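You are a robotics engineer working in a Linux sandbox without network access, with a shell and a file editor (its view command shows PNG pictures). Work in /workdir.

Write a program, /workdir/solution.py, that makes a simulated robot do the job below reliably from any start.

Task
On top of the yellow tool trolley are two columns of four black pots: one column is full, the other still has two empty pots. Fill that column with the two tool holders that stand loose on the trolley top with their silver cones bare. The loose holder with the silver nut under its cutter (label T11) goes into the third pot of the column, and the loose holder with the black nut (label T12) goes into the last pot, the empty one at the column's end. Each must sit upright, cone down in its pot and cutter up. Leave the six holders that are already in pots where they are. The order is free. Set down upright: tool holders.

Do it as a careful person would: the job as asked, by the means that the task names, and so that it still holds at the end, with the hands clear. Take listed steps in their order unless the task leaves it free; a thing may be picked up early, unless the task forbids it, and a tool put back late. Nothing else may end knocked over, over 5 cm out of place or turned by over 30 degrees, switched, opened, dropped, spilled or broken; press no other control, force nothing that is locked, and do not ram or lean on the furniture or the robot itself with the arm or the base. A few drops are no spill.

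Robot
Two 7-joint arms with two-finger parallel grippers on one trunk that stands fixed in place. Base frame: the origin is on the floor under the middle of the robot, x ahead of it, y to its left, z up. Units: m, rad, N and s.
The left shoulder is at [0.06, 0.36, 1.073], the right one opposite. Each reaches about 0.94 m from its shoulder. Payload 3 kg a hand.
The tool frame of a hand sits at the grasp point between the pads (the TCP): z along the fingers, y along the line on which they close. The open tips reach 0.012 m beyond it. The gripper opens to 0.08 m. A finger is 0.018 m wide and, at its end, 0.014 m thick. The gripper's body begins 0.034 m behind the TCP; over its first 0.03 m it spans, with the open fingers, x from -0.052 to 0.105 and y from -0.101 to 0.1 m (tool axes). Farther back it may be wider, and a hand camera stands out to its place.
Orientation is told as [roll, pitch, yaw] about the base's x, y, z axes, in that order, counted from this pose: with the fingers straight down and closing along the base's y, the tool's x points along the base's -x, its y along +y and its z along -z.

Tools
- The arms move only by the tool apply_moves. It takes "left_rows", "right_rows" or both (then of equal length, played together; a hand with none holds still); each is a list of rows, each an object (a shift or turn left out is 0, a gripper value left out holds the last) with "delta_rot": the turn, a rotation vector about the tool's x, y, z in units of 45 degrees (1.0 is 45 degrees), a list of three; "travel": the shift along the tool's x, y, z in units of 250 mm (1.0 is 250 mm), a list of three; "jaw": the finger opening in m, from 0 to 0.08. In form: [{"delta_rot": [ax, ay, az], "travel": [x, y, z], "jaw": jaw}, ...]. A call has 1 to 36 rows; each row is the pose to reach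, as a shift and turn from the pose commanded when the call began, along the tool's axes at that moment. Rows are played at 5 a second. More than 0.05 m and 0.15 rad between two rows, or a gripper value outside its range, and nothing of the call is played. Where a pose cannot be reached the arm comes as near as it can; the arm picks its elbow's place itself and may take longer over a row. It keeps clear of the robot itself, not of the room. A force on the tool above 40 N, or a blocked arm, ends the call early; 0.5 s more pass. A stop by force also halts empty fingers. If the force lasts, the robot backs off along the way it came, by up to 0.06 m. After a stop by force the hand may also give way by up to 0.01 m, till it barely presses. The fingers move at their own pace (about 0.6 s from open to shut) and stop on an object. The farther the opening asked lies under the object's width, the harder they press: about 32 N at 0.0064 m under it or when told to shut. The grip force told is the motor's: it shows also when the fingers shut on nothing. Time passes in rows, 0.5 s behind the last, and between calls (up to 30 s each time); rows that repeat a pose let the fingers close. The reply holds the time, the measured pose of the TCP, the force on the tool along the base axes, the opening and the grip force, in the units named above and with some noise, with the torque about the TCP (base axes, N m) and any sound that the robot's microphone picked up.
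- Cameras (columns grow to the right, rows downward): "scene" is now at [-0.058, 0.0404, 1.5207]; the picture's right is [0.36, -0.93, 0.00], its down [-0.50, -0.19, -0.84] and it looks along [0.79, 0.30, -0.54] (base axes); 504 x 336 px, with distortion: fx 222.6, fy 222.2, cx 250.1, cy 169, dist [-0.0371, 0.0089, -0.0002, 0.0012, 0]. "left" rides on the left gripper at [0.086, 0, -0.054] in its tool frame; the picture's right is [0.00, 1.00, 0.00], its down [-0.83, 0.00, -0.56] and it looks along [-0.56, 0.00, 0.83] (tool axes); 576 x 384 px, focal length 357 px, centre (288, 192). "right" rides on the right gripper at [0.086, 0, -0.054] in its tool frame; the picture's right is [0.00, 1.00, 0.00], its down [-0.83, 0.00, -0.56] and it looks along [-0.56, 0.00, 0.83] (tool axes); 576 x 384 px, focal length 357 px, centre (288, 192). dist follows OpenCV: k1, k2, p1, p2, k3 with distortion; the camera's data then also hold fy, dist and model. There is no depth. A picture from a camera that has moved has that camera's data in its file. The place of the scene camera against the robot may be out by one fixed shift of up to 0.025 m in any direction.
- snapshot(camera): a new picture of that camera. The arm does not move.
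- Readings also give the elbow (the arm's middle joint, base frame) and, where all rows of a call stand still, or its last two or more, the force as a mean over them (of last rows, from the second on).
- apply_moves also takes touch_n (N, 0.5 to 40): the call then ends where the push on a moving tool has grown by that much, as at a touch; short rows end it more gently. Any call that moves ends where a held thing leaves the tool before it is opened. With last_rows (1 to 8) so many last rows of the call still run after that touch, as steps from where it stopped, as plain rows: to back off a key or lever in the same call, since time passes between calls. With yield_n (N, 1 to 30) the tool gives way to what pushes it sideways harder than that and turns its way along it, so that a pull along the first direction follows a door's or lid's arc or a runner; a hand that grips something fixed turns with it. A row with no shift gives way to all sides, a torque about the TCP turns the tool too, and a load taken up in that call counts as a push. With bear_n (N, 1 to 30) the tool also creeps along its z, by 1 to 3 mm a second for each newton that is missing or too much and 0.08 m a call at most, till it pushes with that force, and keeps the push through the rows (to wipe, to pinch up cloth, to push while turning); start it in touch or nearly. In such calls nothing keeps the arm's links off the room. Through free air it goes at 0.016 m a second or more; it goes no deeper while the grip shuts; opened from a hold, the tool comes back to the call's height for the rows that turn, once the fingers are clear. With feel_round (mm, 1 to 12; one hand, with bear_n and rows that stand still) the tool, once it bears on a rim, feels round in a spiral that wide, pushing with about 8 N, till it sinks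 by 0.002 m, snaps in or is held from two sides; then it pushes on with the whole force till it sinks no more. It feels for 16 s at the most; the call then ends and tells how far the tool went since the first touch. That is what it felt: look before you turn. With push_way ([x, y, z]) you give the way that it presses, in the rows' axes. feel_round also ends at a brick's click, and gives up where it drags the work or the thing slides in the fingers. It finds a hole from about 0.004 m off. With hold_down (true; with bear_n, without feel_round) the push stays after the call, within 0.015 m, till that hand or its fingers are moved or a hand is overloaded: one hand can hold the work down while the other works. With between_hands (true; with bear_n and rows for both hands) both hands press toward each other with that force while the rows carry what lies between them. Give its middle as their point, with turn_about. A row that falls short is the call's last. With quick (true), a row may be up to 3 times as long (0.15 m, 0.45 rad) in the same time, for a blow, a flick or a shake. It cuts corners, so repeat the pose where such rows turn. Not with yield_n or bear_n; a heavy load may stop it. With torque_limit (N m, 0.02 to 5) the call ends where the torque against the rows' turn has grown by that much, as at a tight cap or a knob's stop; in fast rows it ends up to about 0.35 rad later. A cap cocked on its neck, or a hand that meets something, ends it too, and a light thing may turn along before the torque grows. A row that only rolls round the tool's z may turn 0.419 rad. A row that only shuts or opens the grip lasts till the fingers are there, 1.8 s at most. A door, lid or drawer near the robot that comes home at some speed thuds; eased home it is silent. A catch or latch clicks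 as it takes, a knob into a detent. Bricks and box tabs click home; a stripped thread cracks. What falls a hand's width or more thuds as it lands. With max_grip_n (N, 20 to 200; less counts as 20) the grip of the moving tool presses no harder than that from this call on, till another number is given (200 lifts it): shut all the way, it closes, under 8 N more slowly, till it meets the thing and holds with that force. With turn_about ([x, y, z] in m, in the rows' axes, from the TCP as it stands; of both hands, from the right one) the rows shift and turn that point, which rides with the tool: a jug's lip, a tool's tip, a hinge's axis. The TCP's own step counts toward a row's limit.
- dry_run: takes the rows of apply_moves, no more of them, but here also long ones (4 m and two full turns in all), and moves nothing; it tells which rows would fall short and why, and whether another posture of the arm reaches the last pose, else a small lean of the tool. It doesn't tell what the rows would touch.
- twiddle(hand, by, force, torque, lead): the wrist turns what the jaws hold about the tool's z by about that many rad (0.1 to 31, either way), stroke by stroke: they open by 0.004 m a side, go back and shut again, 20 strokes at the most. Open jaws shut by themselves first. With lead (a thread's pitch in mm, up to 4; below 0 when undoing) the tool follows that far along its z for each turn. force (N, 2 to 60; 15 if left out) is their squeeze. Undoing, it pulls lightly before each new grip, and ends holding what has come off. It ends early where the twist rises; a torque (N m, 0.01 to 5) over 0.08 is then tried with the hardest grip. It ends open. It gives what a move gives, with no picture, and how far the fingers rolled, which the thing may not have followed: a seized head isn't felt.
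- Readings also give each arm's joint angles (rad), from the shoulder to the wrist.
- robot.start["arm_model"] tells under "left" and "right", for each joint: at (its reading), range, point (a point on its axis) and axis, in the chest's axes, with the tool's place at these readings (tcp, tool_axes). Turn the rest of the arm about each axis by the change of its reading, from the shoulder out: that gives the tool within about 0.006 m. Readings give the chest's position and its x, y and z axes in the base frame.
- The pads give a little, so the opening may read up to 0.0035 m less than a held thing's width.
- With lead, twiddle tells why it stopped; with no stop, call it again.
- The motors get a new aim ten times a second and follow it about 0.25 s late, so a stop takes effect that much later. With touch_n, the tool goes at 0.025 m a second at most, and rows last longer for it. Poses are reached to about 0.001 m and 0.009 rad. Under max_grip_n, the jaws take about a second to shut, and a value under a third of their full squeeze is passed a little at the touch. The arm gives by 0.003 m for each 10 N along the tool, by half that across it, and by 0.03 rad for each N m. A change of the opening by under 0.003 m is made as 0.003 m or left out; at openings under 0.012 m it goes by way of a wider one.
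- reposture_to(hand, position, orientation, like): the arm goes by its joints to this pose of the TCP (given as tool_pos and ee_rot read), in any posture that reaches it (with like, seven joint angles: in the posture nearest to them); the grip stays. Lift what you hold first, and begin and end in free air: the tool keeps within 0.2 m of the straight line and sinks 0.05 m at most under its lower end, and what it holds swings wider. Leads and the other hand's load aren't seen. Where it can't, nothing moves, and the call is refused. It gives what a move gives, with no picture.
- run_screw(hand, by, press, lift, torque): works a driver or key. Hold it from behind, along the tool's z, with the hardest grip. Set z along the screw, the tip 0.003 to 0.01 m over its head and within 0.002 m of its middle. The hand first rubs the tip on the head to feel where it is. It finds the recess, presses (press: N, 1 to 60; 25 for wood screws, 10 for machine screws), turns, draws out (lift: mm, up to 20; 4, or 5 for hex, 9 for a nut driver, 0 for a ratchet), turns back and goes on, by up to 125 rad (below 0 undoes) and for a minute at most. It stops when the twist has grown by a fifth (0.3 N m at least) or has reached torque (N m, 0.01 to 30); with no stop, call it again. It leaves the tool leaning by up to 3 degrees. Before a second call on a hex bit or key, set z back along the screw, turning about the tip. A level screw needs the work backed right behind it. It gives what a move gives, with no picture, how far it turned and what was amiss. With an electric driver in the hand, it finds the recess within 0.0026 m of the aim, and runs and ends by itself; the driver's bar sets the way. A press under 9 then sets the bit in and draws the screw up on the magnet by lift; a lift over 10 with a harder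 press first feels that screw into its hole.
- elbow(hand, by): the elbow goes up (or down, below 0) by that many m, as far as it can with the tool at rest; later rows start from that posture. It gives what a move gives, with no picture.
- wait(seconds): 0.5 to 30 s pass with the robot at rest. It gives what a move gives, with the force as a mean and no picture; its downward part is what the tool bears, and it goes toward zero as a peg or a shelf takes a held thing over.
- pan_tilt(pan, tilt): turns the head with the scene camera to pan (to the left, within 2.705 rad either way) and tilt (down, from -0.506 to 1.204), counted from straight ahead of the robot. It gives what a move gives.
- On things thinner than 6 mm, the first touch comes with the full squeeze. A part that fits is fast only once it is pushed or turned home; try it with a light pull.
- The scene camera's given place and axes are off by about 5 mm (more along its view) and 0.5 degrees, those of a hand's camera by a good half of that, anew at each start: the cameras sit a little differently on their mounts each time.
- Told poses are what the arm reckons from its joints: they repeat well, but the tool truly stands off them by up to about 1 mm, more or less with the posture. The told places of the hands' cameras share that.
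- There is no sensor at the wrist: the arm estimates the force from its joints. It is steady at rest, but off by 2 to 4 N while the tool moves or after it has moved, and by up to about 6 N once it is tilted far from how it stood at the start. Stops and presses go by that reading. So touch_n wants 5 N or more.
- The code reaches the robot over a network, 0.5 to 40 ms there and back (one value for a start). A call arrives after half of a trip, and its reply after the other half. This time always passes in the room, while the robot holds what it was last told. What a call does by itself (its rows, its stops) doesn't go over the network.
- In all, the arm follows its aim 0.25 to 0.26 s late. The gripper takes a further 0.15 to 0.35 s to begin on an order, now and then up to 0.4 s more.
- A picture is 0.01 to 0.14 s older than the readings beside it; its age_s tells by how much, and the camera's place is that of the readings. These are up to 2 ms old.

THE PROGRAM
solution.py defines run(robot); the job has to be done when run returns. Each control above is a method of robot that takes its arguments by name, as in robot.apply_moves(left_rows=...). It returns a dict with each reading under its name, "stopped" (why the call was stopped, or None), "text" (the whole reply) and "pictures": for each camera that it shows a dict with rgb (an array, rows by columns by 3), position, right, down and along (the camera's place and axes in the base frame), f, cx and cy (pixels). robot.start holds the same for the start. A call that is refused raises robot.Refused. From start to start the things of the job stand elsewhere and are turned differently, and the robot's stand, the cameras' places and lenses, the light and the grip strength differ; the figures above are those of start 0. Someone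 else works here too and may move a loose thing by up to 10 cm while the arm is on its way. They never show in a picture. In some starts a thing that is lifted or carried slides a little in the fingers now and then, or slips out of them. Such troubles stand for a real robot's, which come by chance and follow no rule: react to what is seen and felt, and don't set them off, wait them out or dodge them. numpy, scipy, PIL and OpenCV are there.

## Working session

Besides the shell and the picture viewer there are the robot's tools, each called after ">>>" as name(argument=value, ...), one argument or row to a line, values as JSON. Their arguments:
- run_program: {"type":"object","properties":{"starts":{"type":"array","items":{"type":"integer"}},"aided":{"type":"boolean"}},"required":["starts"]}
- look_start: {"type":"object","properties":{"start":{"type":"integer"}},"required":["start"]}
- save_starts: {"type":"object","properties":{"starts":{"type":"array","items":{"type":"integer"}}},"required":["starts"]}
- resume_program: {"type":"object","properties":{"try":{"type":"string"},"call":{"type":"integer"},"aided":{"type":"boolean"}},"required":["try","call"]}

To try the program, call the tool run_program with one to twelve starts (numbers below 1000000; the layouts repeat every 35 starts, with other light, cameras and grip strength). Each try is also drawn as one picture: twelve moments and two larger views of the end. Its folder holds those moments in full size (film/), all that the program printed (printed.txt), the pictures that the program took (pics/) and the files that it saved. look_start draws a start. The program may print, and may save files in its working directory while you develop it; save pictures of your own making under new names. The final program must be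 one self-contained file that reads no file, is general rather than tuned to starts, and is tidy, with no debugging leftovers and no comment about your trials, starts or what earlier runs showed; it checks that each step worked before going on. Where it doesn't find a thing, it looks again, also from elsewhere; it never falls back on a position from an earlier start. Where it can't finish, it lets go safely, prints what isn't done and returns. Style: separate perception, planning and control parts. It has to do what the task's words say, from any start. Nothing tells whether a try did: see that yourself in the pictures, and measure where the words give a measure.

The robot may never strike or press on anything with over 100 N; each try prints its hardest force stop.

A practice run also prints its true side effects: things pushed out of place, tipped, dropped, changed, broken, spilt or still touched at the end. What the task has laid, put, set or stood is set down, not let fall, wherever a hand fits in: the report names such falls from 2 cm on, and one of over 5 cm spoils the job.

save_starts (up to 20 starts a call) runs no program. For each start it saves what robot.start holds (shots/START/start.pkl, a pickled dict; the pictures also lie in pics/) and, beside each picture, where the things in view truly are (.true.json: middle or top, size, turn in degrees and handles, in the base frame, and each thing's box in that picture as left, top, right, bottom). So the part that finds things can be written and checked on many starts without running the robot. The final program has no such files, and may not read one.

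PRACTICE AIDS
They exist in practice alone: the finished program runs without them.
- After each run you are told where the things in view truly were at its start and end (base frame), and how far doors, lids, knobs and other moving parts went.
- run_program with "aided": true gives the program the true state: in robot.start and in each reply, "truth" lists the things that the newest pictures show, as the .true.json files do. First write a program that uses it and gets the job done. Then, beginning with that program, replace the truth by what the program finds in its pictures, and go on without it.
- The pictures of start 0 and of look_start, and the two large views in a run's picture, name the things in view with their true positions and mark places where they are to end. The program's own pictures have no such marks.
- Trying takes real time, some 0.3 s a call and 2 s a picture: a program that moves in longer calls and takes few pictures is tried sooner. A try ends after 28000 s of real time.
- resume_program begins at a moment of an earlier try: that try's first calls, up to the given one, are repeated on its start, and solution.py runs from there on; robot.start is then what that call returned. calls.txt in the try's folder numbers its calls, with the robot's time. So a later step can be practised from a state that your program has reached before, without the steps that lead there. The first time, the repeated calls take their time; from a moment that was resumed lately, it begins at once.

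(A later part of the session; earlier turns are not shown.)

```bash
cd /workdir && ls && cat dev/build.sh && wc -l src/*.py && cat src/40_job.py
```

```text
dev
pics
runs
shots
solution.py
src
start0
#!/bin/bash
# dev/build.sh            -> final file (DEBUG lines dropped);  dev/build.sh dev [extra.py] -> with logging
cd /workdir
if [ "$1" = dev ]; then cat src/*.py dev/wrap.py $2 > solution.py
else cat src/*.py | grep -v "^ *DEBUG and " > solution.py; fi
python3 -m py_compile solution.py && rm -rf __pycache__ && wc -l solution.py
  117 src/00_head.py
  433 src/10_perception.py
  195 src/15_scene.py
  476 src/20_planning.py
  133 src/30_control.py
  188 src/40_job.py
 1542 total


# ======================================================================================
# The job
# ======================================================================================

MOST_ROUNDS = 30
# Where the hands look from: (swing of the view, distance, offset of its target along the top).
SURVEYS = [[(-0.6, 0.5, 0.0), (0.6, 0.5, 0.0)],
           [(-0.5, 0.5, -0.2), (0.5, 0.5, -0.2)],
           [(-0.5, 0.5, 0.2), (0.5, 0.5, 0.2)],
           [(-1.0, 0.58, -0.05), (0.0, 0.58, -0.05), (1.0, 0.58, -0.05)]]


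class Slipped(Trouble):
    """A holder has left the grip."""


class Job:
    """Look, move one holder, and look again, till both holders are seen in their pots."""

    def __init__(self, robot):
        self.rig = Rig(robot)
        self.trolley = self.scene = self.planner = None
        self.undone = list(KINDS)

    @property
    def top(self):
        return self.scene.top if self.scene else TROLLEY_HEIGHT

    def work(self):
        for hand in self.rig.hands.values():
            hand.park(self.top)
        self.trolley = self.spot_trolley()
        self.survey()
        self.planner = Planner(self.scene, [hand.arm for hand in self.rig.hands.values()])
        dead_ends = 0
        for _ in range(MOST_ROUNDS):
            if not self.undone:
                return
            carry = self.planner.next_carry(set(self.undone) & set(self.scene.holders))
            if carry:
                self.attempt(carry)
                self.survey()
                continue
            dead_ends += 1
            if dead_ends == len(SURVEYS):
                raise Trouble("there is no safe way to take hold of what is left")
            self.planner.forgive()
            self.survey(first=dead_ends)

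    def spot_trolley(self):
        for pan, tilt in [(0.0, 0.75), (0.4, 0.65), (-0.4, 0.65), (0.0, 0.5)]:
            trolley = find_trolley([self.rig.look(pan, tilt)], np.array([0.8, 0.0, TROLLEY_HEIGHT]), 0.9)
            if trolley:
                return trolley
        raise NotSeen("the trolley")

    def take_views(self, stations):
        trolley = self.scene.trolley if self.scene else self.trolley
        views = []
        for hand in self.rig.hands.values():
            obstacles = Obstacles(self.top + HOLDER_LENGTH["racked"], other_arm(hand.name))
            for swing, distance, offset in stations:
                target = trolley.middle + 0.05 * UP + offset * level_axes(trolley.heading)[0]
                pose = plan_view(hand.arm, hand.posture, hand.pose, target, swing, distance, obstacles)
                if pose and not hand.move(pose):
                    views.append(hand.look())
            hand.park(self.top)
        return views

    def survey(self, first=0):
        """Find the pots and both holders afresh, looking from other places if need be."""
        if self.scene:
            self.scene.forget_holders()
        for stations in SURVEYS[first:] + SURVEYS[:first]:
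            views = self.take_views(stations)
            try:
                self.scene = self.scene or Scene(views, self.trolley)
            except NotSeen:
                continue
            self.scene.find_holders(views)
            self.undone = [kind for kind in KINDS if not self.scene.is_done(kind)]
            DEBUG and print('survey', len(views), self.scene.holders, [self.scene.seat(k) for k in KINDS])
            if len(self.scene.holders) == len(KINDS):
                return
        if not self.scene:
            raise NotSeen("the pots")

    def attempt(self, carry):
        """Try a carry, and leave the hand open and parked whatever comes of it."""
        DEBUG and print('transfer', carry.arm.hand, carry.score, carry.grip, carry.heading, carry.goal)
        hand = self.rig.hands[carry.arm.hand]
        try:
            self.close_in(hand, carry)
            try:
                self.bring(hand, self.refit(hand, carry))
            finally:
                self.let_go(hand, carry.grip)
        except Trouble as trouble:
            print(f"Looking again, since {trouble}.")
            if not isinstance(trouble, Slipped):
                self.planner.shun(carry)
        hand.park(self.top)

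    def close_in(self, hand, carry):
        """Bring the open fingers round a holder, checking at each step that it is still there."""
        holder = self.scene.holders[carry.goal.kind]
        obstacles = self.planner.obstacles(hand.arm, holder.kind)

        def way():
            return approach(carry.grip.pose(holder, carry.heading), holder, self.top, hand.arm.shoulder)

        hand.swing(way()[0], hand.arm.follow(carry.posture[None], [way()[::-1]], obstacles)[0][0])
        room = hand.arm.follow(hand.posture[None], [[hand.pose] + way()[1:]], obstacles)[1][0]
        DEBUG and print('room', room, hand.posture, carry.posture)
        if room < LEAST_CLEARANCE / 2 or not hand.can_follow(way()[1:] + carry.route[1:]):
            raise Trouble("the arm stands badly for the grasp")
        looks = 2 if holder.has_fallen else 3           # the fingers hide a lying holder at the grasp
        trail = []
        try:
            for leg, step in enumerate([0.04, 0.025, 0.015], 1):
                trail.append(hand.pose)
                hand.reach(way()[leg], step=step)
                if leg <= looks and not self.scene.confirm(hand.look(), holder.kind):
                    raise Trouble("a holder isn't where it was")
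            if not hand.is_at(way()[-1], 0.001):
                hand.reach(way()[-1])
        except Trouble:
            hand.move(*trail[::-1], step=0.025)
            raise

    def refit(self, hand, carry):
        """The carry, planned again from where the hand stands and from the newest pictures."""
        kind = carry.goal.kind
        held = self.scene.holders[kind].moved(hand.pose.inverse())
        centred = replace(held, foot=held.foot * [1, 0, 1], axis=unit(held.axis * [1, 0, 1]))
        goal = replace(carry.goal, foot=self.scene.seat(kind)) if carry.goal.seated else carry.goal
        carry = replan(replace(carry, held=centred, goal=goal), hand.posture, hand.pose,
                       self.planner.obstacles(hand.arm, kind))
        if not carry:
            raise Trouble("the arm stands badly for the carry")
        return carry

    def bring(self, hand, carry):
        """Grip, lift, carry and set down a holder; if that fails, put it back where it was."""
        hand.set_jaw(0.0)
        if not hand.holds(carry.grip.width):
            raise Trouble("the fingers didn't find the holder")
        start, lifted, middle, above, end = carry.route
        over = end.shifted(min(0.09 if carry.goal.seated else 0.025, above.p[2] - end.p[2]) * UP)
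        trail = []
        try:
            for leg, step in [([lifted], 0.02), ([middle, above, over], 0.025)]:
                stopped = hand.move(*leg, step=step)
                if not hand.holds(carry.grip.width):
                    raise Slipped("the holder slipped")
                if stopped or not hand.is_at(leg[-1], 0.008):
                    raise Trouble("the carry fell short")
                trail += leg
            if hand.set_down(end) > 0.03 and hand.holds_something:
                raise Trouble("the holder didn't go all the way down")
        except Trouble:
            if hand.holds_something:
                sag = 0.0 if hand.holds(carry.grip.width) else 0.05
                if trail:
                    hand.move(*[pose.shifted(sag * UP) for pose in [hand.pose] + trail[::-1]], step=0.025)
                hand.set_down(start)
            raise

    def let_go(self, hand, grip):
        hand.set_jaw(OPEN)
        clear = hand.pose.backed(0.02 * grip.by_flange)
        hand.move(clear, raised(clear, self.top + 0.26), step=0.02)


def run(robot):
    job = Job(robot)
    try:
        job.work()
    except NotSeen as what:
        print(f"Stopping, since {what} could not be found.")
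    except Trouble as trouble:
        print(f"Stopping, since {trouble}.")
    for kind in job.undone:
        print(f"Not done: {kind} is not in its pot.")
    if not job.undone:
        print("Done: T11 and T12 sit in their pots.")
```

```bash
cd /workdir && cat src/00_head.py src/15_scene.py
```

```text
"""Put the two loose tool holders into the two empty pots on the tool trolley.

Parts: shapes and geometry, perception, planning, control, and the job itself.
All places are in the robot's base frame, in metres and radians.
"""
from dataclasses import dataclass, field, replace

import cv2
import numpy as np
from scipy import ndimage
from scipy.spatial.transform import Rotation

# ======================================================================================
# Shapes and geometry
# ======================================================================================

HANDS = ("left", "right")
UP = np.array([0.0, 0.0, 1.0])
FINGERS_DOWN = np.diag([-1.0, 1.0, -1.0])

TROLLEY_HEIGHT, TROLLEY_SIZE = 0.78, np.array([0.69, 0.50])
POT_HEIGHT, POT_RADIUS, BORE_RADIUS = 0.0695, 0.0358, 0.0245
POT_PITCH, COLUMN_PITCH = 0.110, 0.140
SEAT_HEIGHT = 0.005                     # a seated holder's tip above the trolley top
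NUT_LOW, NUT_HIGH, NUT_RADIUS = 0.1066, 0.1272, 0.0234
FLANGE_LOW, FLANGE_HIGH, FLANGE_RADIUS = 0.0653, 0.0808, 0.0313
HOLDER_LENGTH = {"T11": 0.158, "T12": 0.167, "unnamed": 0.167, "racked": 0.187}
LYING_LEANS = np.radians([90.0, 99.5])  # a fallen holder rests on its flange alone, or on its nut too
KINDS = ("T11", "T12")


@dataclass(eq=False)
class Body:
    """A solid of revolution: a "pot", a piece of an "arm", or a holder of a kind in HOLDER_LENGTH."""
    kind: str
    foot: np.ndarray
    axis: np.ndarray = field(default_factory=UP.copy)
    seated: bool = False

    @property
    def parts(self):
        """(name, lower height, upper height, lower radius, upper radius), foot first."""
        if self.kind == "pot":
            return [("pot", 0.0023, POT_HEIGHT, POT_RADIUS, POT_RADIUS)]
        if self.kind == "arm":
            return [("arm", 0.0, 0.5, 0.14, 0.14)]
        return [("cone", 0.0, FLANGE_LOW, 0.0127, 0.021),
                ("flange", FLANGE_LOW, FLANGE_HIGH, FLANGE_RADIUS, FLANGE_RADIUS),
                ("neck", FLANGE_HIGH, NUT_LOW, 0.0197, 0.0197),
                ("nut", NUT_LOW, NUT_HIGH, NUT_RADIUS, NUT_RADIUS),
                ("cutter", NUT_HIGH, HOLDER_LENGTH[self.kind], 0.007, 0.007)]

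    @property
    def has_fallen(self):
        return self.axis[2] < 0.98

    def at(self, height):
        return self.foot + height * self.axis

    def moved(self, pose):
        return replace(self, foot=pose.p + pose.R @ self.foot, axis=pose.R @ self.axis)


@dataclass
class Pose:
    """A place and a turn; the columns of R are the frame's axes."""
    p: np.ndarray
    R: np.ndarray

    def inverse(self):
        return Pose(-self.R.T @ self.p, self.R.T)

    def shifted(self, by):
        return Pose(self.p + by, self.R)

    def backed(self, by):
        return self.shifted(-by * self.R[:, 2])

    def angle_to(self, other):
        return np.arccos(np.clip(((self.R * other.R).sum() - 1) / 2, -1.0, 1.0))

    def towards(self, other, share):
        return Pose(self.p + share * (other.p - self.p),
                    turn(share * turn_between(self.R, other.R)) @ self.R)


def unit(v):
    return v / np.maximum(np.linalg.norm(v, axis=-1, keepdims=True), 1e-12)


def turn(vector):
    return Rotation.from_rotvec(vector).as_matrix()


def turn_between(start, end):
    """The rotation vector, in the outer frame, that takes one turn to another."""
    return Rotation.from_matrix(end @ np.swapaxes(start, -1, -2)).as_rotvec()


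def turn_onto(a, b):
    """The smallest turn that lays direction a on direction b."""
    normal = np.cross(a, b)
    return turn(unit(normal) * np.arctan2(np.linalg.norm(normal), a @ b))


def level_axes(heading):
    """Two horizontal unit vectors, as rows: along a heading and to its left."""
    return turn(heading * UP).T[:2]


def tool_turn(heading, tilt):
    """Fingers tilted from straight down toward a heading, the camera beneath them."""
    return turn(heading * UP) @ turn([0.0, -tilt, 0.0]) @ FINGERS_DOWN


CAMERA_SLANT = 0.597
CAMERA_MOUNT = Pose(np.array([0.086, 0.0, -0.054]), turn([0.0, -CAMERA_SLANT, 0.0]) @ turn(np.pi / 2 * UP))


def strays(view, outline, bodies):
    """Whether a view shows something black on the trolley top where no body is known."""
    shade, _ = render(view, outline, bodies)
    dark = (shade == TOP) & (view.gray < 0.4 * top_brightness(view, shade))
    width = int(0.018 * view.picture["f"] / np.linalg.norm(view.pose.p - outline.mean(0))) | 1
    return bool(cv2.erode(dark.astype(np.uint8), np.ones((width, width), np.uint8)).any())


def lying_holder(heading, lean, place):
    """A holder that rests on its flange at a place, with its cutter toward a heading."""
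    axis = np.sin(lean) * level_axes(heading)[0] + np.cos(lean) * UP
    rim = FLANGE_HIGH if axis[2] < 0 else FLANGE_LOW
    return Body("unnamed", place + FLANGE_RADIUS * np.sin(lean) * UP - rim * axis, axis)


def guess_holders(votes, pots):
    """Holders that would explain the votes: standing on the top, standing on a pot's rim, and lying."""
    standing = Body("unnamed", np.zeros(3))
    for score, place in votes.peaks(votes.of_body(standing, ["flange"]), 0.0, 4):
        DEBUG and print('stand', round(score, 2), end='')
        yield replace(standing, foot=place)
    perched = replace(standing, foot=POT_HEIGHT * UP)
    by_pot = np.min([np.linalg.norm(votes.plan - pot.foot, axis=-1) for pot in pots], 0) < POT_RADIUS + 0.004
    for score, place in votes.peaks(by_pot * votes.of_body(perched, ["flange"]), 0.0, 3):
        DEBUG and print('perched', round(score, 2), end='')
        yield replace(perched, foot=perched.foot + place)
    lying = []
    for heading in np.radians(np.arange(0, 360, 15)):
        shape = lying_holder(heading, np.mean(LYING_LEANS), np.zeros(3))
        aside = 0.04 * unit(np.cross(shape.axis, UP))
        beside = np.array([shape.at(height) + side * aside for height in (0.05, 0.073, 0.095, 0.117) for side in (-1, 1)])
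        flange = votes.of_body(shape, ["flange"])
        scores = flange + 0.5 * votes.of_body(shape, ["neck"]) - 0.7 * votes.of_body(shape, ["cone"]) - votes.summed(beside)
        lying += [(score, heading, place) for score, place in votes.peaks(np.minimum(scores, 8 * flange), -0.01, 2)]
    for score, heading, place in sorted(lying, key=lambda guess: -guess[0])[:10]:
        for lean in LYING_LEANS:
            DEBUG and print('lying', round(score, 2), end='')
            yield lying_holder(heading, lean, place)


def is_inside_pot(holder, pots):
    """Whether a holder that is thought to be loose would share its place with a pot."""
    spine = np.array([holder.at(height) for height in np.linspace(0.0, NUT_HIGH, 12)])
    return any(((np.linalg.norm((spine - pot.foot)[:, :2], axis=1) < POT_RADIUS)
                & (spine[:, 2] < pot.foot[2] + POT_HEIGHT - 0.02)).any() for pot in pots)


class NotSeen(Exception):
    """The pictures don't show what was looked for."""


class Scene:
    """The trolley top and what is on it, fitted to all pictures that still hold true."""
    ROUNDS = [(0.009, 6.0), (0.005, 3.0), (0.003, 2.0)]     # search reach and softness of the fit
    MOST_VIEWS = 14

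    def __init__(self, views, rough):
        self.trolley = find_trolley(views, rough.middle, 0.5)
        self.pots = self.trolley and find_pots(views, self.trolley)
        if not self.pots:
            raise NotSeen("the pots")
        self.views, self.holders = [], {}
        self.racked = [Body("racked", pot.foot + SEAT_HEIGHT * UP, seated=True) for pot in self.pots]
        self.refine(views)
        empty = [k for k, pot in enumerate(self.pots) if openness(views, pot) > 0.7]
        if empty not in ([0, 1], [2, 3], [4, 5], [6, 7]):
            raise NotSeen("two empty pots at a column's end")
        third, last = empty if empty[0] % 4 else empty[::-1]
        self.targets = {"T11": self.pots[third], "T12": self.pots[last]}
        self.forget([self.racked[k] for k in empty])
        self.racked = [body for k, body in enumerate(self.racked) if k not in empty]
        self.refine(views)

    @property
    def top(self):
        return self.pots[0].foot[2]

    @property
    def bodies(self):
        return self.pots + self.racked + list(self.holders.values())

    def seat(self, kind):
        """Where the tip of a holder is when it sits in its pot."""
        return self.targets[kind].foot + SEAT_HEIGHT * UP

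    def is_done(self, kind):
        holder = self.holders.get(kind)
        return holder is not None and holder.seated and np.linalg.norm(holder.foot - self.seat(kind)) < 0.01

    def forget(self, bodies):
        for view in self.views:
            for body in bodies:
                view.edges.pop(body, None)

    def refine(self, views):
        """Take in new views and fit the cameras, the rack and the holders to all that are kept."""
        self.views += [view for view in views if view not in self.views]
        del self.views[4:4 - self.MOST_VIEWS]
        rack = self.pots + self.racked + [holder for holder in self.holders.values() if holder.seated]
        height = replace(free(self.bodies, [0, 0, HEIGHT_DOUBT, 0, 0, 0]), spent=(self.top - TROLLEY_HEIGHT) / HEIGHT_DOUBT)
        freedoms = [height, free(rack, [0.02, 0.02, 0, 0, 0, 0.05])]
        freedoms += [holder_freedom(holder) for holder in self.holders.values() if not holder.seated]
        for reach, softness in self.ROUNDS:
            for view in views:
                match_edges(view, self.trolley.outline, self.bodies, self.bodies, reach)
            for _ in range(2):
                adjust(self.views, freedoms, softness, calibrate=True)
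        self.trolley.middle[2] = self.top

    def try_body(self, views, body, freedom, others):
        """Fit one body alone to views; gives the share of its edges that they show."""
        for reach, softness in self.ROUNDS:
            for view in views:
                match_edges(view, self.trolley.outline, others + [body], [body], reach)
            for _ in range(2):
                adjust(views, [freedom], softness, calibrate=False)
        share, expected = support(views, body)
        for view in views:
            view.edges.pop(body, None)
        return share if expected >= 20 else 0.0

    def forget_holders(self):
        self.forget(self.holders.values())
        self.holders = {}

    def find_holders(self, views):
        """Find those of T11 and T12 that aren't known, be they standing, lying or in a pot."""
        self.refine(views)
        found = [Body("unnamed", self.seat(kind), seated=True) for kind, pot in self.targets.items()
                 if not self.holders_at(pot) and self.is_filled(views, pot)]
        while len(found) + len(self.holders) < len(KINDS) and (holder := self.find_loose(views, self.bodies + found)):
            found.append(holder)
        for holder in found:
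            others = self.bodies + [other for other in found if other is not holder]
            brightness = nut_brightness(views, self.trolley, holder, others)
            DEBUG and print('nut', holder.foot.round(3), brightness)
            if np.isfinite(brightness):
                holder.kind = "T11" if brightness > 0.38 else "T12"
        found += self.holders.values()
        named = {holder.kind: holder for holder in found
                 if holder.kind in KINDS and [other.kind for other in found].count(holder.kind) == 1}
        self.forget([holder for holder in found if holder not in named.values()])
        self.holders = named
        self.refine(views)

    def holders_at(self, pot):
        """The kinds of the holders that are in or over a pot."""
        return [kind for kind, holder in self.holders.items()
                if np.linalg.norm((holder.at(FLANGE_LOW) - pot.foot)[:2]) < 1.5 * POT_RADIUS]

    def is_filled(self, views, pot):
        guesses = [Body(kind, pot.foot + SEAT_HEIGHT * UP, seated=True) for kind in KINDS]
        return openness(views, pot) < 0.7 and any(
            self.try_body(views, guess, free([guess], [0.001] * 3 + [0] * 3), self.bodies) > 0.6 for guess in guesses)

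    def find_loose(self, views, known):
        """The holder outside the pots that the views show best, or None."""
        best, outline = (0.3, None), self.trolley.outline
        shifts = floor_plan(np.zeros(3), 0.02, 0.002).reshape(-1, 3)
        for holder in guess_holders(Votes(views, self.trolley, known), list(self.targets.values())):
            holder.foot = holder.foot + shifts[np.argmax(contrasts(views, outline, holder, known, shifts))]
            if is_inside_pot(holder, self.pots):
                continue
            on_top = free([holder], [0.01, 0.01, 0, 0, 0, 0.2 * holder.has_fallen], holder.at(FLANGE_HIGH))
            share = self.try_body(views, holder, on_top, known)
            contrast = contrasts(views, outline, holder, known, np.zeros((1, 3)))[0]
            DEBUG and print('   ->', holder.foot.round(3), holder.axis.round(2), round(share, 2), round(contrast, 2))
            if share > 0.6 and contrast > best[0]:
                best = (contrast, holder)
                if share > 0.8 and not holder.has_fallen:
                    break
        return best[1]

    def confirm(self, view, kind):
        """Whether a new view shows this holder, and all else in sight, where it is thought to be."""
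        self.refine([view])
        shadowed = any(holder.has_fallen for holder in self.holders.values())
        agrees = shadowed or not strays(view, self.trolley.outline, self.bodies)
        DEBUG and print('confirm', agrees, [(h.kind, *np.round(support([view], h), 2)) for h in self.holders.values()])
        for holder in self.holders.values():
            share, expected = support([view], holder)
            if holder.kind == kind or expected > 40:
                agrees &= share > 0.5 and expected >= 10
        if not agrees:
            self.views.remove(view)
        return agrees


def holder_freedom(holder):
    """A standing holder may shift on the top; a fallen one may lie anyhow."""
    if not holder.has_fallen:
        return free([holder], [0.01, 0.01, 0, 0, 0, 0])
    return free([holder], [0.01, 0.01, 0.004, 0.1, 0.1, 0.2], holder.at(FLANGE_HIGH))
```

```bash
cd /workdir && cat src/10_perception.py
```

```text
# ======================================================================================
# Perception
# ======================================================================================

# What a pixel is expected to show, from darkest to brightest.
FINGER, UNKNOWN, ROOM, BORE, BLACK, BLACK_FACE, SILVER, TOP = range(-3, 5)
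CELL = 0.004
BLUR_SHIFT = 0.35           # pixels by which an edge creeps toward its dark side
MOUNT_DOUBT = np.array([0.003, 0.003, 0.004, 0.005, 0.005, 0.005])
HEIGHT_DOUBT = 0.002
PICTURE_DOUBT = np.array([0.0005, 0.0005, 0.0005, 0.0015, 0.0015, 0.0015])


class View:
    """A picture with its camera. mount holds the camera's error, shared by all its pictures."""

    def __init__(self, picture, mount, opening=None):
        self.picture, self.mount, self.error = picture, mount, np.zeros(6)
        self.rgb = np.asarray(picture["rgb"], np.float32)
        self.gray = cv2.GaussianBlur(self.rgb[..., :2].mean(2), (0, 0), 0.7)
        axes = np.array([picture[name] for name in ("right", "down", "along")]).T
        self.told = Pose(np.array(picture["position"]), Rotation.from_matrix(axes).as_matrix())
        self.fingers = np.zeros(self.gray.shape, np.uint8)
        self.edges = {}
        for side in () if opening is None else (-1, 1):
            corners = np.array([[x, side * (opening / 2 + y), z] for x in (-0.016, 0.016)
                                for y, z in [(-0.006, 0.016), (0.02, 0.016), (0.04, -0.03), (-0.006, -0.03)]])
            fill(self.fingers, self._pixels((corners - CAMERA_MOUNT.p) @ CAMERA_MOUNT.R), 1)

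    @property
    def pose(self):
        error = self.mount + self.error
        return Pose(self.told.p + self.told.R @ error[:3], self.told.R @ turn(error[3:]))

    def _pixels(self, local):
        depth = np.maximum(local[..., 2], 1e-3)
        x, y = local[..., 0] / depth, local[..., 1] / depth
        if "dist" in self.picture:
            k1, k2, p1, p2, k3 = self.picture["dist"]
            r = np.minimum(x * x + y * y, 4.0)
            gain = 1 + r * (k1 + r * (k2 + r * k3))
            x, y = (x * gain + 2 * p1 * x * y + p2 * (r + 2 * x * x),
                    y * gain + 2 * p2 * x * y + p1 * (r + 2 * y * y))
        f = self.picture["f"]
        return np.stack([self.picture["cx"] + f * x, self.picture["cy"] + self.picture.get("fy", f) * y], -1) - 0.5

    def project(self, points):
        """Pixels (column, row) and depths of points."""
        pose = self.pose
        local = (points - pose.p) @ pose.R
        return self._pixels(local), local[..., 2]

    def sample(self, image, points, outside=0.0):
        return look_up(image, self.project(points)[0], outside)


def look_up(image, pixels, outside=0.0, order=1):
    return ndimage.map_coordinates(image, np.moveaxis(pixels[..., ::-1], -1, 0), order=order, cval=outside)


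def fill(image, pixels, value):
    outline = cv2.convexHull(np.round(np.clip(pixels, -4000, 4000) * 16).astype(np.int32))
    cv2.fillConvexPoly(image, outline, int(value), shift=4)


def across(axis):
    """Two unit vectors, as rows, square to an axis and to each other."""
    return turn_onto(UP, axis).T[:2]


def ring(body, height, radius, count=48):
    angles = np.linspace(0.0, 2 * np.pi, count, endpoint=False)
    return body.at(height) + radius * np.stack([np.cos(angles), np.sin(angles)], 1) @ across(body.axis)


def visible_parts(body):
    return [part for part in body.parts if not (body.seated and part[0] == "cone")]


def shades(body, part):
    """The shade of a part's side and of its ends."""
    if part == "cone" or (part == "nut" and body.kind == "T11"):
        return SILVER, SILVER
    if part == "cutter" or (part == "nut" and body.kind != "T12"):
        return UNKNOWN, UNKNOWN
    return BLACK, BLACK_FACE


def render(view, outline, bodies):
    """Per pixel, the expected shade and the number of the body seen there (-1 for none)."""
    shade = np.full(view.gray.shape, ROOM, np.int16)
    owner = np.full(view.gray.shape, -1, np.int16)
    corners = np.concatenate([np.linspace(a, b, 60) for a, b in zip(outline, np.roll(outline, 1, 0))])
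    pixels, depth = view.project(corners)
    if (depth > 0.05).sum() > 2:
        fill(shade, pixels[depth > 0.05], TOP)
    eye = view.pose.p
    parts = [(number, body, part) for number, body in enumerate(bodies) for part in visible_parts(body)]
    parts.sort(key=lambda item: -np.linalg.norm(item[1].at((item[2][1] + item[2][2]) / 2) - eye))
    for number, body, (name, low, high, r_low, r_high) in parts:
        pixels, depth = view.project(np.vstack([ring(body, low, r_low), ring(body, high, r_high)]))
        if depth.min() < 0.02:
            continue
        side, end = shades(body, name)
        fill(owner, pixels, number)
        fill(shade, pixels, side)
        if (eye - body.foot) @ body.axis > high:
            fill(shade, pixels[len(pixels) // 2:], end)
            if name == "pot":
                fill(shade, view.project(ring(body, high, BORE_RADIUS))[0], BORE)
    shade[view.fingers > 0] = FINGER
    return shade, owner


def contours(body, eye):
    """Points on a body's rims and flanks as an eye sees them, and the tangents there."""
    found = []
    rims = [(POT_HEIGHT, BORE_RADIUS)] if body.kind == "pot" else []
    aside = eye - body.foot - ((eye - body.foot) @ body.axis) * body.axis
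    spacing = np.clip(0.015 * np.linalg.norm(eye - body.at(FLANGE_LOW)), 0.001, 0.004)
    for name, low, high, r_low, r_high in visible_parts(body):
        if name == "cutter":
            continue
        rims += [(low, r_low), (high, r_high)] if name != "neck" else []
        heights = np.linspace(low, high, int((high - low) / spacing) + 2)[1:-1]
        radii = np.interp(heights, [low, high], [r_low, r_high])
        cos = np.clip(radii / max(np.linalg.norm(aside), 1e-6), 0.0, 1.0)[:, None]
        for side in (-1, 1):
            out = cos * unit(aside) + side * np.sqrt(1 - cos ** 2) * np.cross(body.axis, unit(aside))
            slope = body.axis + out * (r_high - r_low) / (high - low)
            found.append((body.foot + np.outer(heights, body.axis) + radii[:, None] * out, slope))
    for height, radius in rims:
        points = ring(body, height, radius, int(0.19 / spacing))
        found.append((points, np.cross(body.axis, unit(points - body.at(height)))))
    return [np.vstack(column) for column in zip(*found)]


@dataclass
class Edges:
    """Contour points of one body (in its own frame) and where a picture shows them."""
    points: np.ndarray
    normals: np.ndarray
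    pixels: np.ndarray
    sure: np.ndarray        # false where the unknown room lies behind the point
    expected: int           # how many sure points were looked for


def body_frame(body):
    return Pose(body.foot, turn_onto(UP, body.axis))


def expected_edges(view, shade, mine, body):
    """The contour points at which a view should show a step in brightness, given its rendering.

    Gives the points, the ways from dark to bright in the picture, and which of them are sure.
    """
    points, tangents = contours(body, view.pose.p)
    pixels, depth = view.project(points)
    normals = unit(view.project(points + 1e-4 * tangents)[0] - pixels)[:, ::-1] * [1, -1]
    sides = pixels + np.multiply.outer([-2.5, -1.2, 1.2, 2.5], normals)
    far_a, a, b, far_b = look_up(shade, sides, FINGER, order=0)
    use = look_up(mine, sides[1:3], False, order=0).any(0) & (depth > 0.03) & (a == far_a) & (b == far_b)
    sure = np.minimum(a, b) != ROOM
    a, b = (np.where(one == ROOM, np.where(other == SILVER, BLACK, TOP), one) for one, other in ((a, b), (b, a)))
    use &= (np.minimum(a, b) >= BORE) & (np.abs(a - b) >= 2) & in_front(view, points, body)
    return points[use], (normals * np.sign(b - a)[:, None])[use], sure[use]


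def match_edges(view, outline, bodies, wanted, reach):
    """Note in the view where it shows the wanted bodies' contours, within reach of their places."""
    shade, owner = render(view, outline, bodies)
    for body in wanted:
        points, ways, sure = expected_edges(view, shade, owner == bodies.index(body), body)
        pixels, depth = view.project(points)
        offset, good = find_steps(view.gray, pixels, ways, np.clip(view.picture["f"] * reach / depth, 2.5, 30.0))
        frame = body_frame(body)
        view.edges[body] = Edges(((points - frame.p) @ frame.R)[good], ways[good],
                                 (pixels + offset)[good], sure[good], sure.sum())


def contrasts(views, outline, body, others, shifts):
    """For each shift of a body, how sharply the pictures step from black to bright along its contours."""
    steps = []
    for view in views:
        shade, owner = render(view, outline, [body] + others)
        points, ways, sure = expected_edges(view, shade, owner == 0, body)
        pixels = view.project(points[sure] + shifts[:, None])[0]
        dark, bright = (look_up(view.gray, pixels + side * ways[sure]) for side in (-2.0, 2.0))
        steps.append(np.clip((bright - dark) / (bright + dark + 20.0) / 0.4, -1.0, 1.0))
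    steps = np.hstack(steps)
    return steps.sum(1) / (steps.shape[1] + 40)


def find_steps(gray, pixels, ways, span):
    """From each pixel, the offset along its way to the best step from dark to bright, and whether it is clear."""
    shares = np.linspace(-1.0, 1.0, 33)
    line = pixels[:, None] + (span[:, None] * shares)[..., None] * ways[:, None]
    before, after = (look_up(gray, line + side * ways[:, None], np.nan) for side in (-0.8, 0.8))
    step, level = np.nan_to_num(after - before), np.nan_to_num(after + before) / 2
    rows = np.arange(len(step))
    best = np.clip(np.argmax(step * (1.0 - 0.4 * shares ** 2), 1), 1, len(shares) - 2)
    for _ in range(3):
        best = np.clip(best + np.argmax([step[rows, best + k] for k in (-1, 0, 1)], 0) - 1, 1, len(shares) - 2)
    left, peak, right = (step[rows, best + k] for k in (-1, 0, 1))
    share = shares[best] + (shares[1] - shares[0]) * 0.5 * (right - left) / np.maximum(2 * peak - left - right, 1e-6)
    clear = (peak >= np.maximum(left, right)) & (peak > 4.0 + 0.08 * level[rows, best])
    return (span * share + BLUR_SHIFT)[:, None] * ways, clear


def in_front(view, points, body):
    """Which of a body's contour points the body itself doesn't hide."""
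    rays = unit(view.pose.p - points)
    probes = points[:, None] + np.arange(0.004, 0.09, 0.004)[:, None] * rays[:, None] - body.foot
    height = probes @ body.axis
    radial = np.linalg.norm(probes - height[..., None] * body.axis, axis=-1)
    free = np.ones(len(points), bool)
    for _, low, high, r_low, r_high in visible_parts(body):
        inside = radial < np.interp(height, [low, high], [r_low, r_high]) - 0.0007
        free &= ~(inside & (height > low + 0.0003) & (height < high - 0.0003)).any(1)
    return free


def edge_misses(view, body, edges):
    """For a body's matched edges: the points, how far off they are and the doubt, both in pixels."""
    frame = body_frame(body)
    points = frame.p + edges.points @ frame.R.T
    pixels, depth = view.project(points)
    return points, ((edges.pixels - pixels) * edges.normals).sum(1), np.hypot(0.5, 0.0004 * view.picture["f"] / depth)


def support(views, body):
    """The share of a body's expected edges that the pictures show, and how many were expected."""
    expected = found = 0
    for view in views:
        if body in view.edges:
            edges = view.edges[body]
            _, miss, doubt = edge_misses(view, body, edges)
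            expected += edges.expected
            found += (edges.sure & (np.abs(miss) < 2 * doubt)).sum()
    return found / max(expected, 1), expected


@dataclass
class Freedom:
    """Ways in which bodies may move together in a fit: rows of (shift, turn), each as long as its doubt."""
    bodies: list
    ways: np.ndarray
    pivot: np.ndarray
    spent: np.ndarray = 0.0


def adjust(views, freedoms, softness, calibrate):
    """One robust least-squares step that lays the bodies' contours on their matched edges.

    It also corrects each picture's own small error and, with calibrate, the cameras' mounts.
    """
    mounts = list({id(view.mount): view.mount for view in views}.values()) if calibrate else []
    errors = [(view.error, PICTURE_DOUBT) for view in views] + [(mount, MOUNT_DOUBT) for mount in mounts]
    starts = 6 * len(errors) + np.cumsum([0] + [len(freedom.ways) for freedom in freedoms])
    normal = np.eye(starts[-1])
    pull = -np.concatenate([error / doubt for error, doubt in errors]
                           + [freedom.spent + np.zeros(len(freedom.ways)) for freedom in freedoms])
    for view in views:
        pose = view.pose
        for body, edges in view.edges.items():
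            points, miss, doubt = edge_misses(view, body, edges)
            local = (points - pose.p) @ pose.R
            slope = np.column_stack([edges.normals, -(edges.normals * local[:, :2]).sum(1) / local[:, 2]])
            slope *= view.picture["f"] / local[:, 2:]
            rates = np.zeros((len(miss), starts[-1]))
            for k, (error, error_doubt) in enumerate(errors):
                if error is view.error or error is view.mount:
                    rates[:, 6 * k:6 * k + 6] = -np.hstack([slope, np.cross(local, slope)]) * error_doubt
            slope = slope @ pose.R.T
            for freedom, start in zip(freedoms, starts):
                if body in freedom.bodies:
                    lever = np.cross(points - freedom.pivot, slope)
                    rates[:, start:start + len(freedom.ways)] = np.hstack([slope, lever]) @ freedom.ways.T
            weight = 0.25 / doubt ** 2 / (1 + (miss / (softness * doubt)) ** 2) ** 2
            normal += rates.T @ (rates * weight[:, None])
            pull += rates.T @ (miss * weight)
    step = np.linalg.solve(normal, pull)
    for k, (error, doubt) in enumerate(errors):
        error += step[6 * k:6 * k + 6] * doubt
    for freedom, start in zip(freedoms, starts):
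        amounts = step[start:start + len(freedom.ways)]
        freedom.spent = freedom.spent + amounts
        shift, spin = np.split(amounts @ freedom.ways, 2)
        for body in freedom.bodies:
            body.foot = freedom.pivot + shift + turn(spin) @ (body.foot - freedom.pivot)
            body.axis = turn(spin) @ body.axis
        freedom.pivot = freedom.pivot + shift


def free(bodies, doubts, pivot=None):
    """A Freedom along and about the base's axes, with these six doubts; 0 locks a way."""
    return Freedom(bodies, np.diag(doubts)[np.nonzero(doubts)], bodies[0].foot if pivot is None else pivot)


@dataclass
class Trolley:
    """The trolley's top: its middle and the heading of its long side."""
    middle: np.ndarray
    heading: float

    @property
    def outline(self):
        corners = np.array([[1, 1], [1, -1], [-1, -1], [-1, 1]]) * TROLLEY_SIZE / 2
        return self.middle + corners @ level_axes(self.heading)

    def inset(self, points):
        """How far inside the top's edge points lie."""
        return (TROLLEY_SIZE / 2 - np.abs((points - self.middle) @ level_axes(self.heading).T)).min(-1)


def floor_plan(middle, half, cell):
    """A square grid of points round a middle."""
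    ticks = np.arange(-half, half + cell / 2, cell)
    return middle + np.stack(np.meshgrid(ticks, ticks, [0.0], indexing="ij"), -1)[:, :, 0]


def find_trolley(views, middle, half):
    """The pale top with its yellow edge, within half of a middle; or None."""
    cell = half / 90
    plan = floor_plan(middle, half, cell)
    yellow, pale, seen = np.zeros((3,) + plan.shape[:2], np.float32)
    for view in views:
        red, green, blue = np.moveaxis(view.rgb, -1, 0) + 1.0
        is_yellow = (blue < 0.55 * green) & (green > 0.66 * red) & (green < 1.05 * red) & (red > 90)
        is_pale = (blue > 0.55 * green) & (green > 0.85 * red) & (red > 130)
        clear = (view.fingers == 0).astype(np.float32)
        yellow += view.sample(is_yellow * clear, plan)
        pale += view.sample(is_pale * clear, plan)
        seen += view.sample(clear, plan)
    yellow, pale = (ndimage.gaussian_filter(share / np.maximum(seen, 1.0), 0.7) for share in (yellow, pale))
    stencil = floor_plan(np.zeros(3), cell * int(0.45 / cell), cell)
    best = (0.0, None)
    for heading in np.radians(np.arange(0.0, 180.0, 1.5)):
        inset = Trolley(np.zeros(3), heading).inset(stencil)
        edge, inner = ((inset > 0) & (inset < 0.018)).astype(np.float32), (inset > 0.018).astype(np.float32)
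        score = (cv2.filter2D(yellow, -1, edge / edge.sum(), borderType=cv2.BORDER_CONSTANT)
                 * cv2.filter2D(pale - yellow, -1, inner / inner.sum(), borderType=cv2.BORDER_CONSTANT))
        at = np.unravel_index(np.argmax(score), score.shape)
        if score[at] > best[0]:
            best = (score[at], Trolley(plan[at], heading))
    return best[1] if best[0] > 0.08 else None


def top_brightness(view, shade):
    return np.percentile(view.gray[shade == TOP], 75) if (shade == TOP).any() else 200.0


class Votes:
    """Per point of the space over the trolley, how far the pictures speak for something black there."""
    HEIGHTS = np.arange(0.0, 0.155, 0.008)

    def __init__(self, views, trolley, known):
        self.plan = floor_plan(trolley.middle, 0.46, CELL)
        space = self.plan + self.HEIGHTS[:, None, None, None] * UP
        self.inset = trolley.inset(self.plan)
        self.votes, count = np.zeros((2,) + space.shape[:3], np.float32)
        for view in views:
            shade, owner = render(view, trolley.outline, known)
            dark = np.clip((0.55 - view.gray / top_brightness(view, shade)) / 0.1, -1.0, 1.0)
            on_top = ndimage.binary_erosion(shade == TOP, iterations=2)
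            vote = np.where(on_top, dark, np.minimum(0.3 * dark, 0.1 * dark))
            vote[(owner >= 0) | (shade == FINGER)] = 0.0
            pixels = view.project(space)[0]
            self.votes += look_up(vote, pixels, order=0)
            count += look_up(np.where(on_top, 1.0, 0.3), pixels, 0.3, order=0)
        self.votes /= np.maximum(count, 0.6 * len(views))

    def summed(self, offsets, layers=None):
        """For each cell, the mean vote at these offsets from it."""
        layers = self.votes if layers is None else layers
        cells = np.round(offsets / [CELL, CELL, self.HEIGHTS[1]]).astype(int)
        return sum(np.roll(layers[min(max(k, 0), len(layers) - 1)], (-i, -j), (0, 1)) for i, j, k in cells) / len(cells)

    def of_body(self, body, names):
        """For each cell, the vote for the named parts of a body whose foot is offset from it."""
        rings = [ring(body, height, radius - 0.003, 12)
                 for name, low, high, radius, _ in body.parts if name in names
                 for height in np.linspace(low + 0.004, high - 0.004, 3)]
        return self.summed(np.vstack(rings))

    def peaks(self, scores, inset, count):
        """The best few (score, place) that lie this far inside the top's edge."""
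        scores = np.where(self.inset > inset, scores, -1.0)
        tops = np.argwhere((scores == ndimage.maximum_filter(scores, 9)) & (scores > 0.0))
        return sorted(((scores[i, j], self.plan[i, j]) for i, j in tops), key=lambda peak: -peak[0])[:count]


def find_pots(views, trolley):
    """The eight pots as two columns of four, or None."""
    votes = Votes(views, trolley, [])
    single = votes.of_body(Body("pot", np.zeros(3)), ["pot"])[None]
    pattern = np.array([[(row - 1.5) * POT_PITCH, side * COLUMN_PITCH] for side in (-0.5, 0.5) for row in range(4)])
    layouts = [pattern @ level_axes(heading) for heading in np.radians(np.arange(0.0, 180.0, 1.0))]
    found = [(*peak, layout) for layout in layouts for peak in votes.peaks(votes.summed(layout, single), 0.08, 1)]
    score, middle, layout = max(found, key=lambda peak: peak[0], default=(0.0, None, None))
    return [Body("pot", middle + offset) for offset in layout] if score > 0.35 else None


def openness(views, pot):
    """How plainly the pictures show the dark wall of a pot's bore within its grey rim: near 1 if empty."""
    shares = []
    inside, on_rim = (ring(pot, POT_HEIGHT, radius) for radius in (BORE_RADIUS - 0.0025, BORE_RADIUS + 0.004))
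    for view in views:
        inner, outer = (view.sample(np.where(view.fingers, np.nan, view.gray), points, np.nan)
                        for points in (inside, on_rim))
        rays = inside - view.pose.p
        on_wall = np.linalg.norm((inside - 0.05 * rays / rays[:, 2:] - pot.foot)[:, :2], axis=1) > BORE_RADIUS
        seen = np.isfinite(inner + outer) & on_wall
        if seen.mean() > 0.3:
            rim = np.median(outer[seen])
            shares.append(np.mean((outer > 1.25 * inner + 3.0)[seen] & (np.abs(outer - rim) < 0.3 * rim)[seen]))
    return max(shares, default=0.0)


def nut_brightness(views, trolley, holder, others):
    """The brightness of a holder's nut against the trolley top: high if silver."""
    ratios = []
    for view in views:
        shade, owner = render(view, trolley.outline, [replace(holder, kind="racked")] + others)
        nut = np.zeros(shade.shape, np.uint8)
        fill(nut, view.project(np.vstack([ring(holder, h, NUT_RADIUS - 0.002) for h in (NUT_LOW + 0.002, NUT_HIGH)]))[0], 1)
        ratios.append(view.gray[(nut > 0) & (owner == 0) & (shade == UNKNOWN)] / top_brightness(view, shade))
    ratios = np.concatenate(ratios)
    return float(np.mean(np.percentile(ratios, [10, 30, 50]))) if len(ratios) > 100 else np.nan
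```

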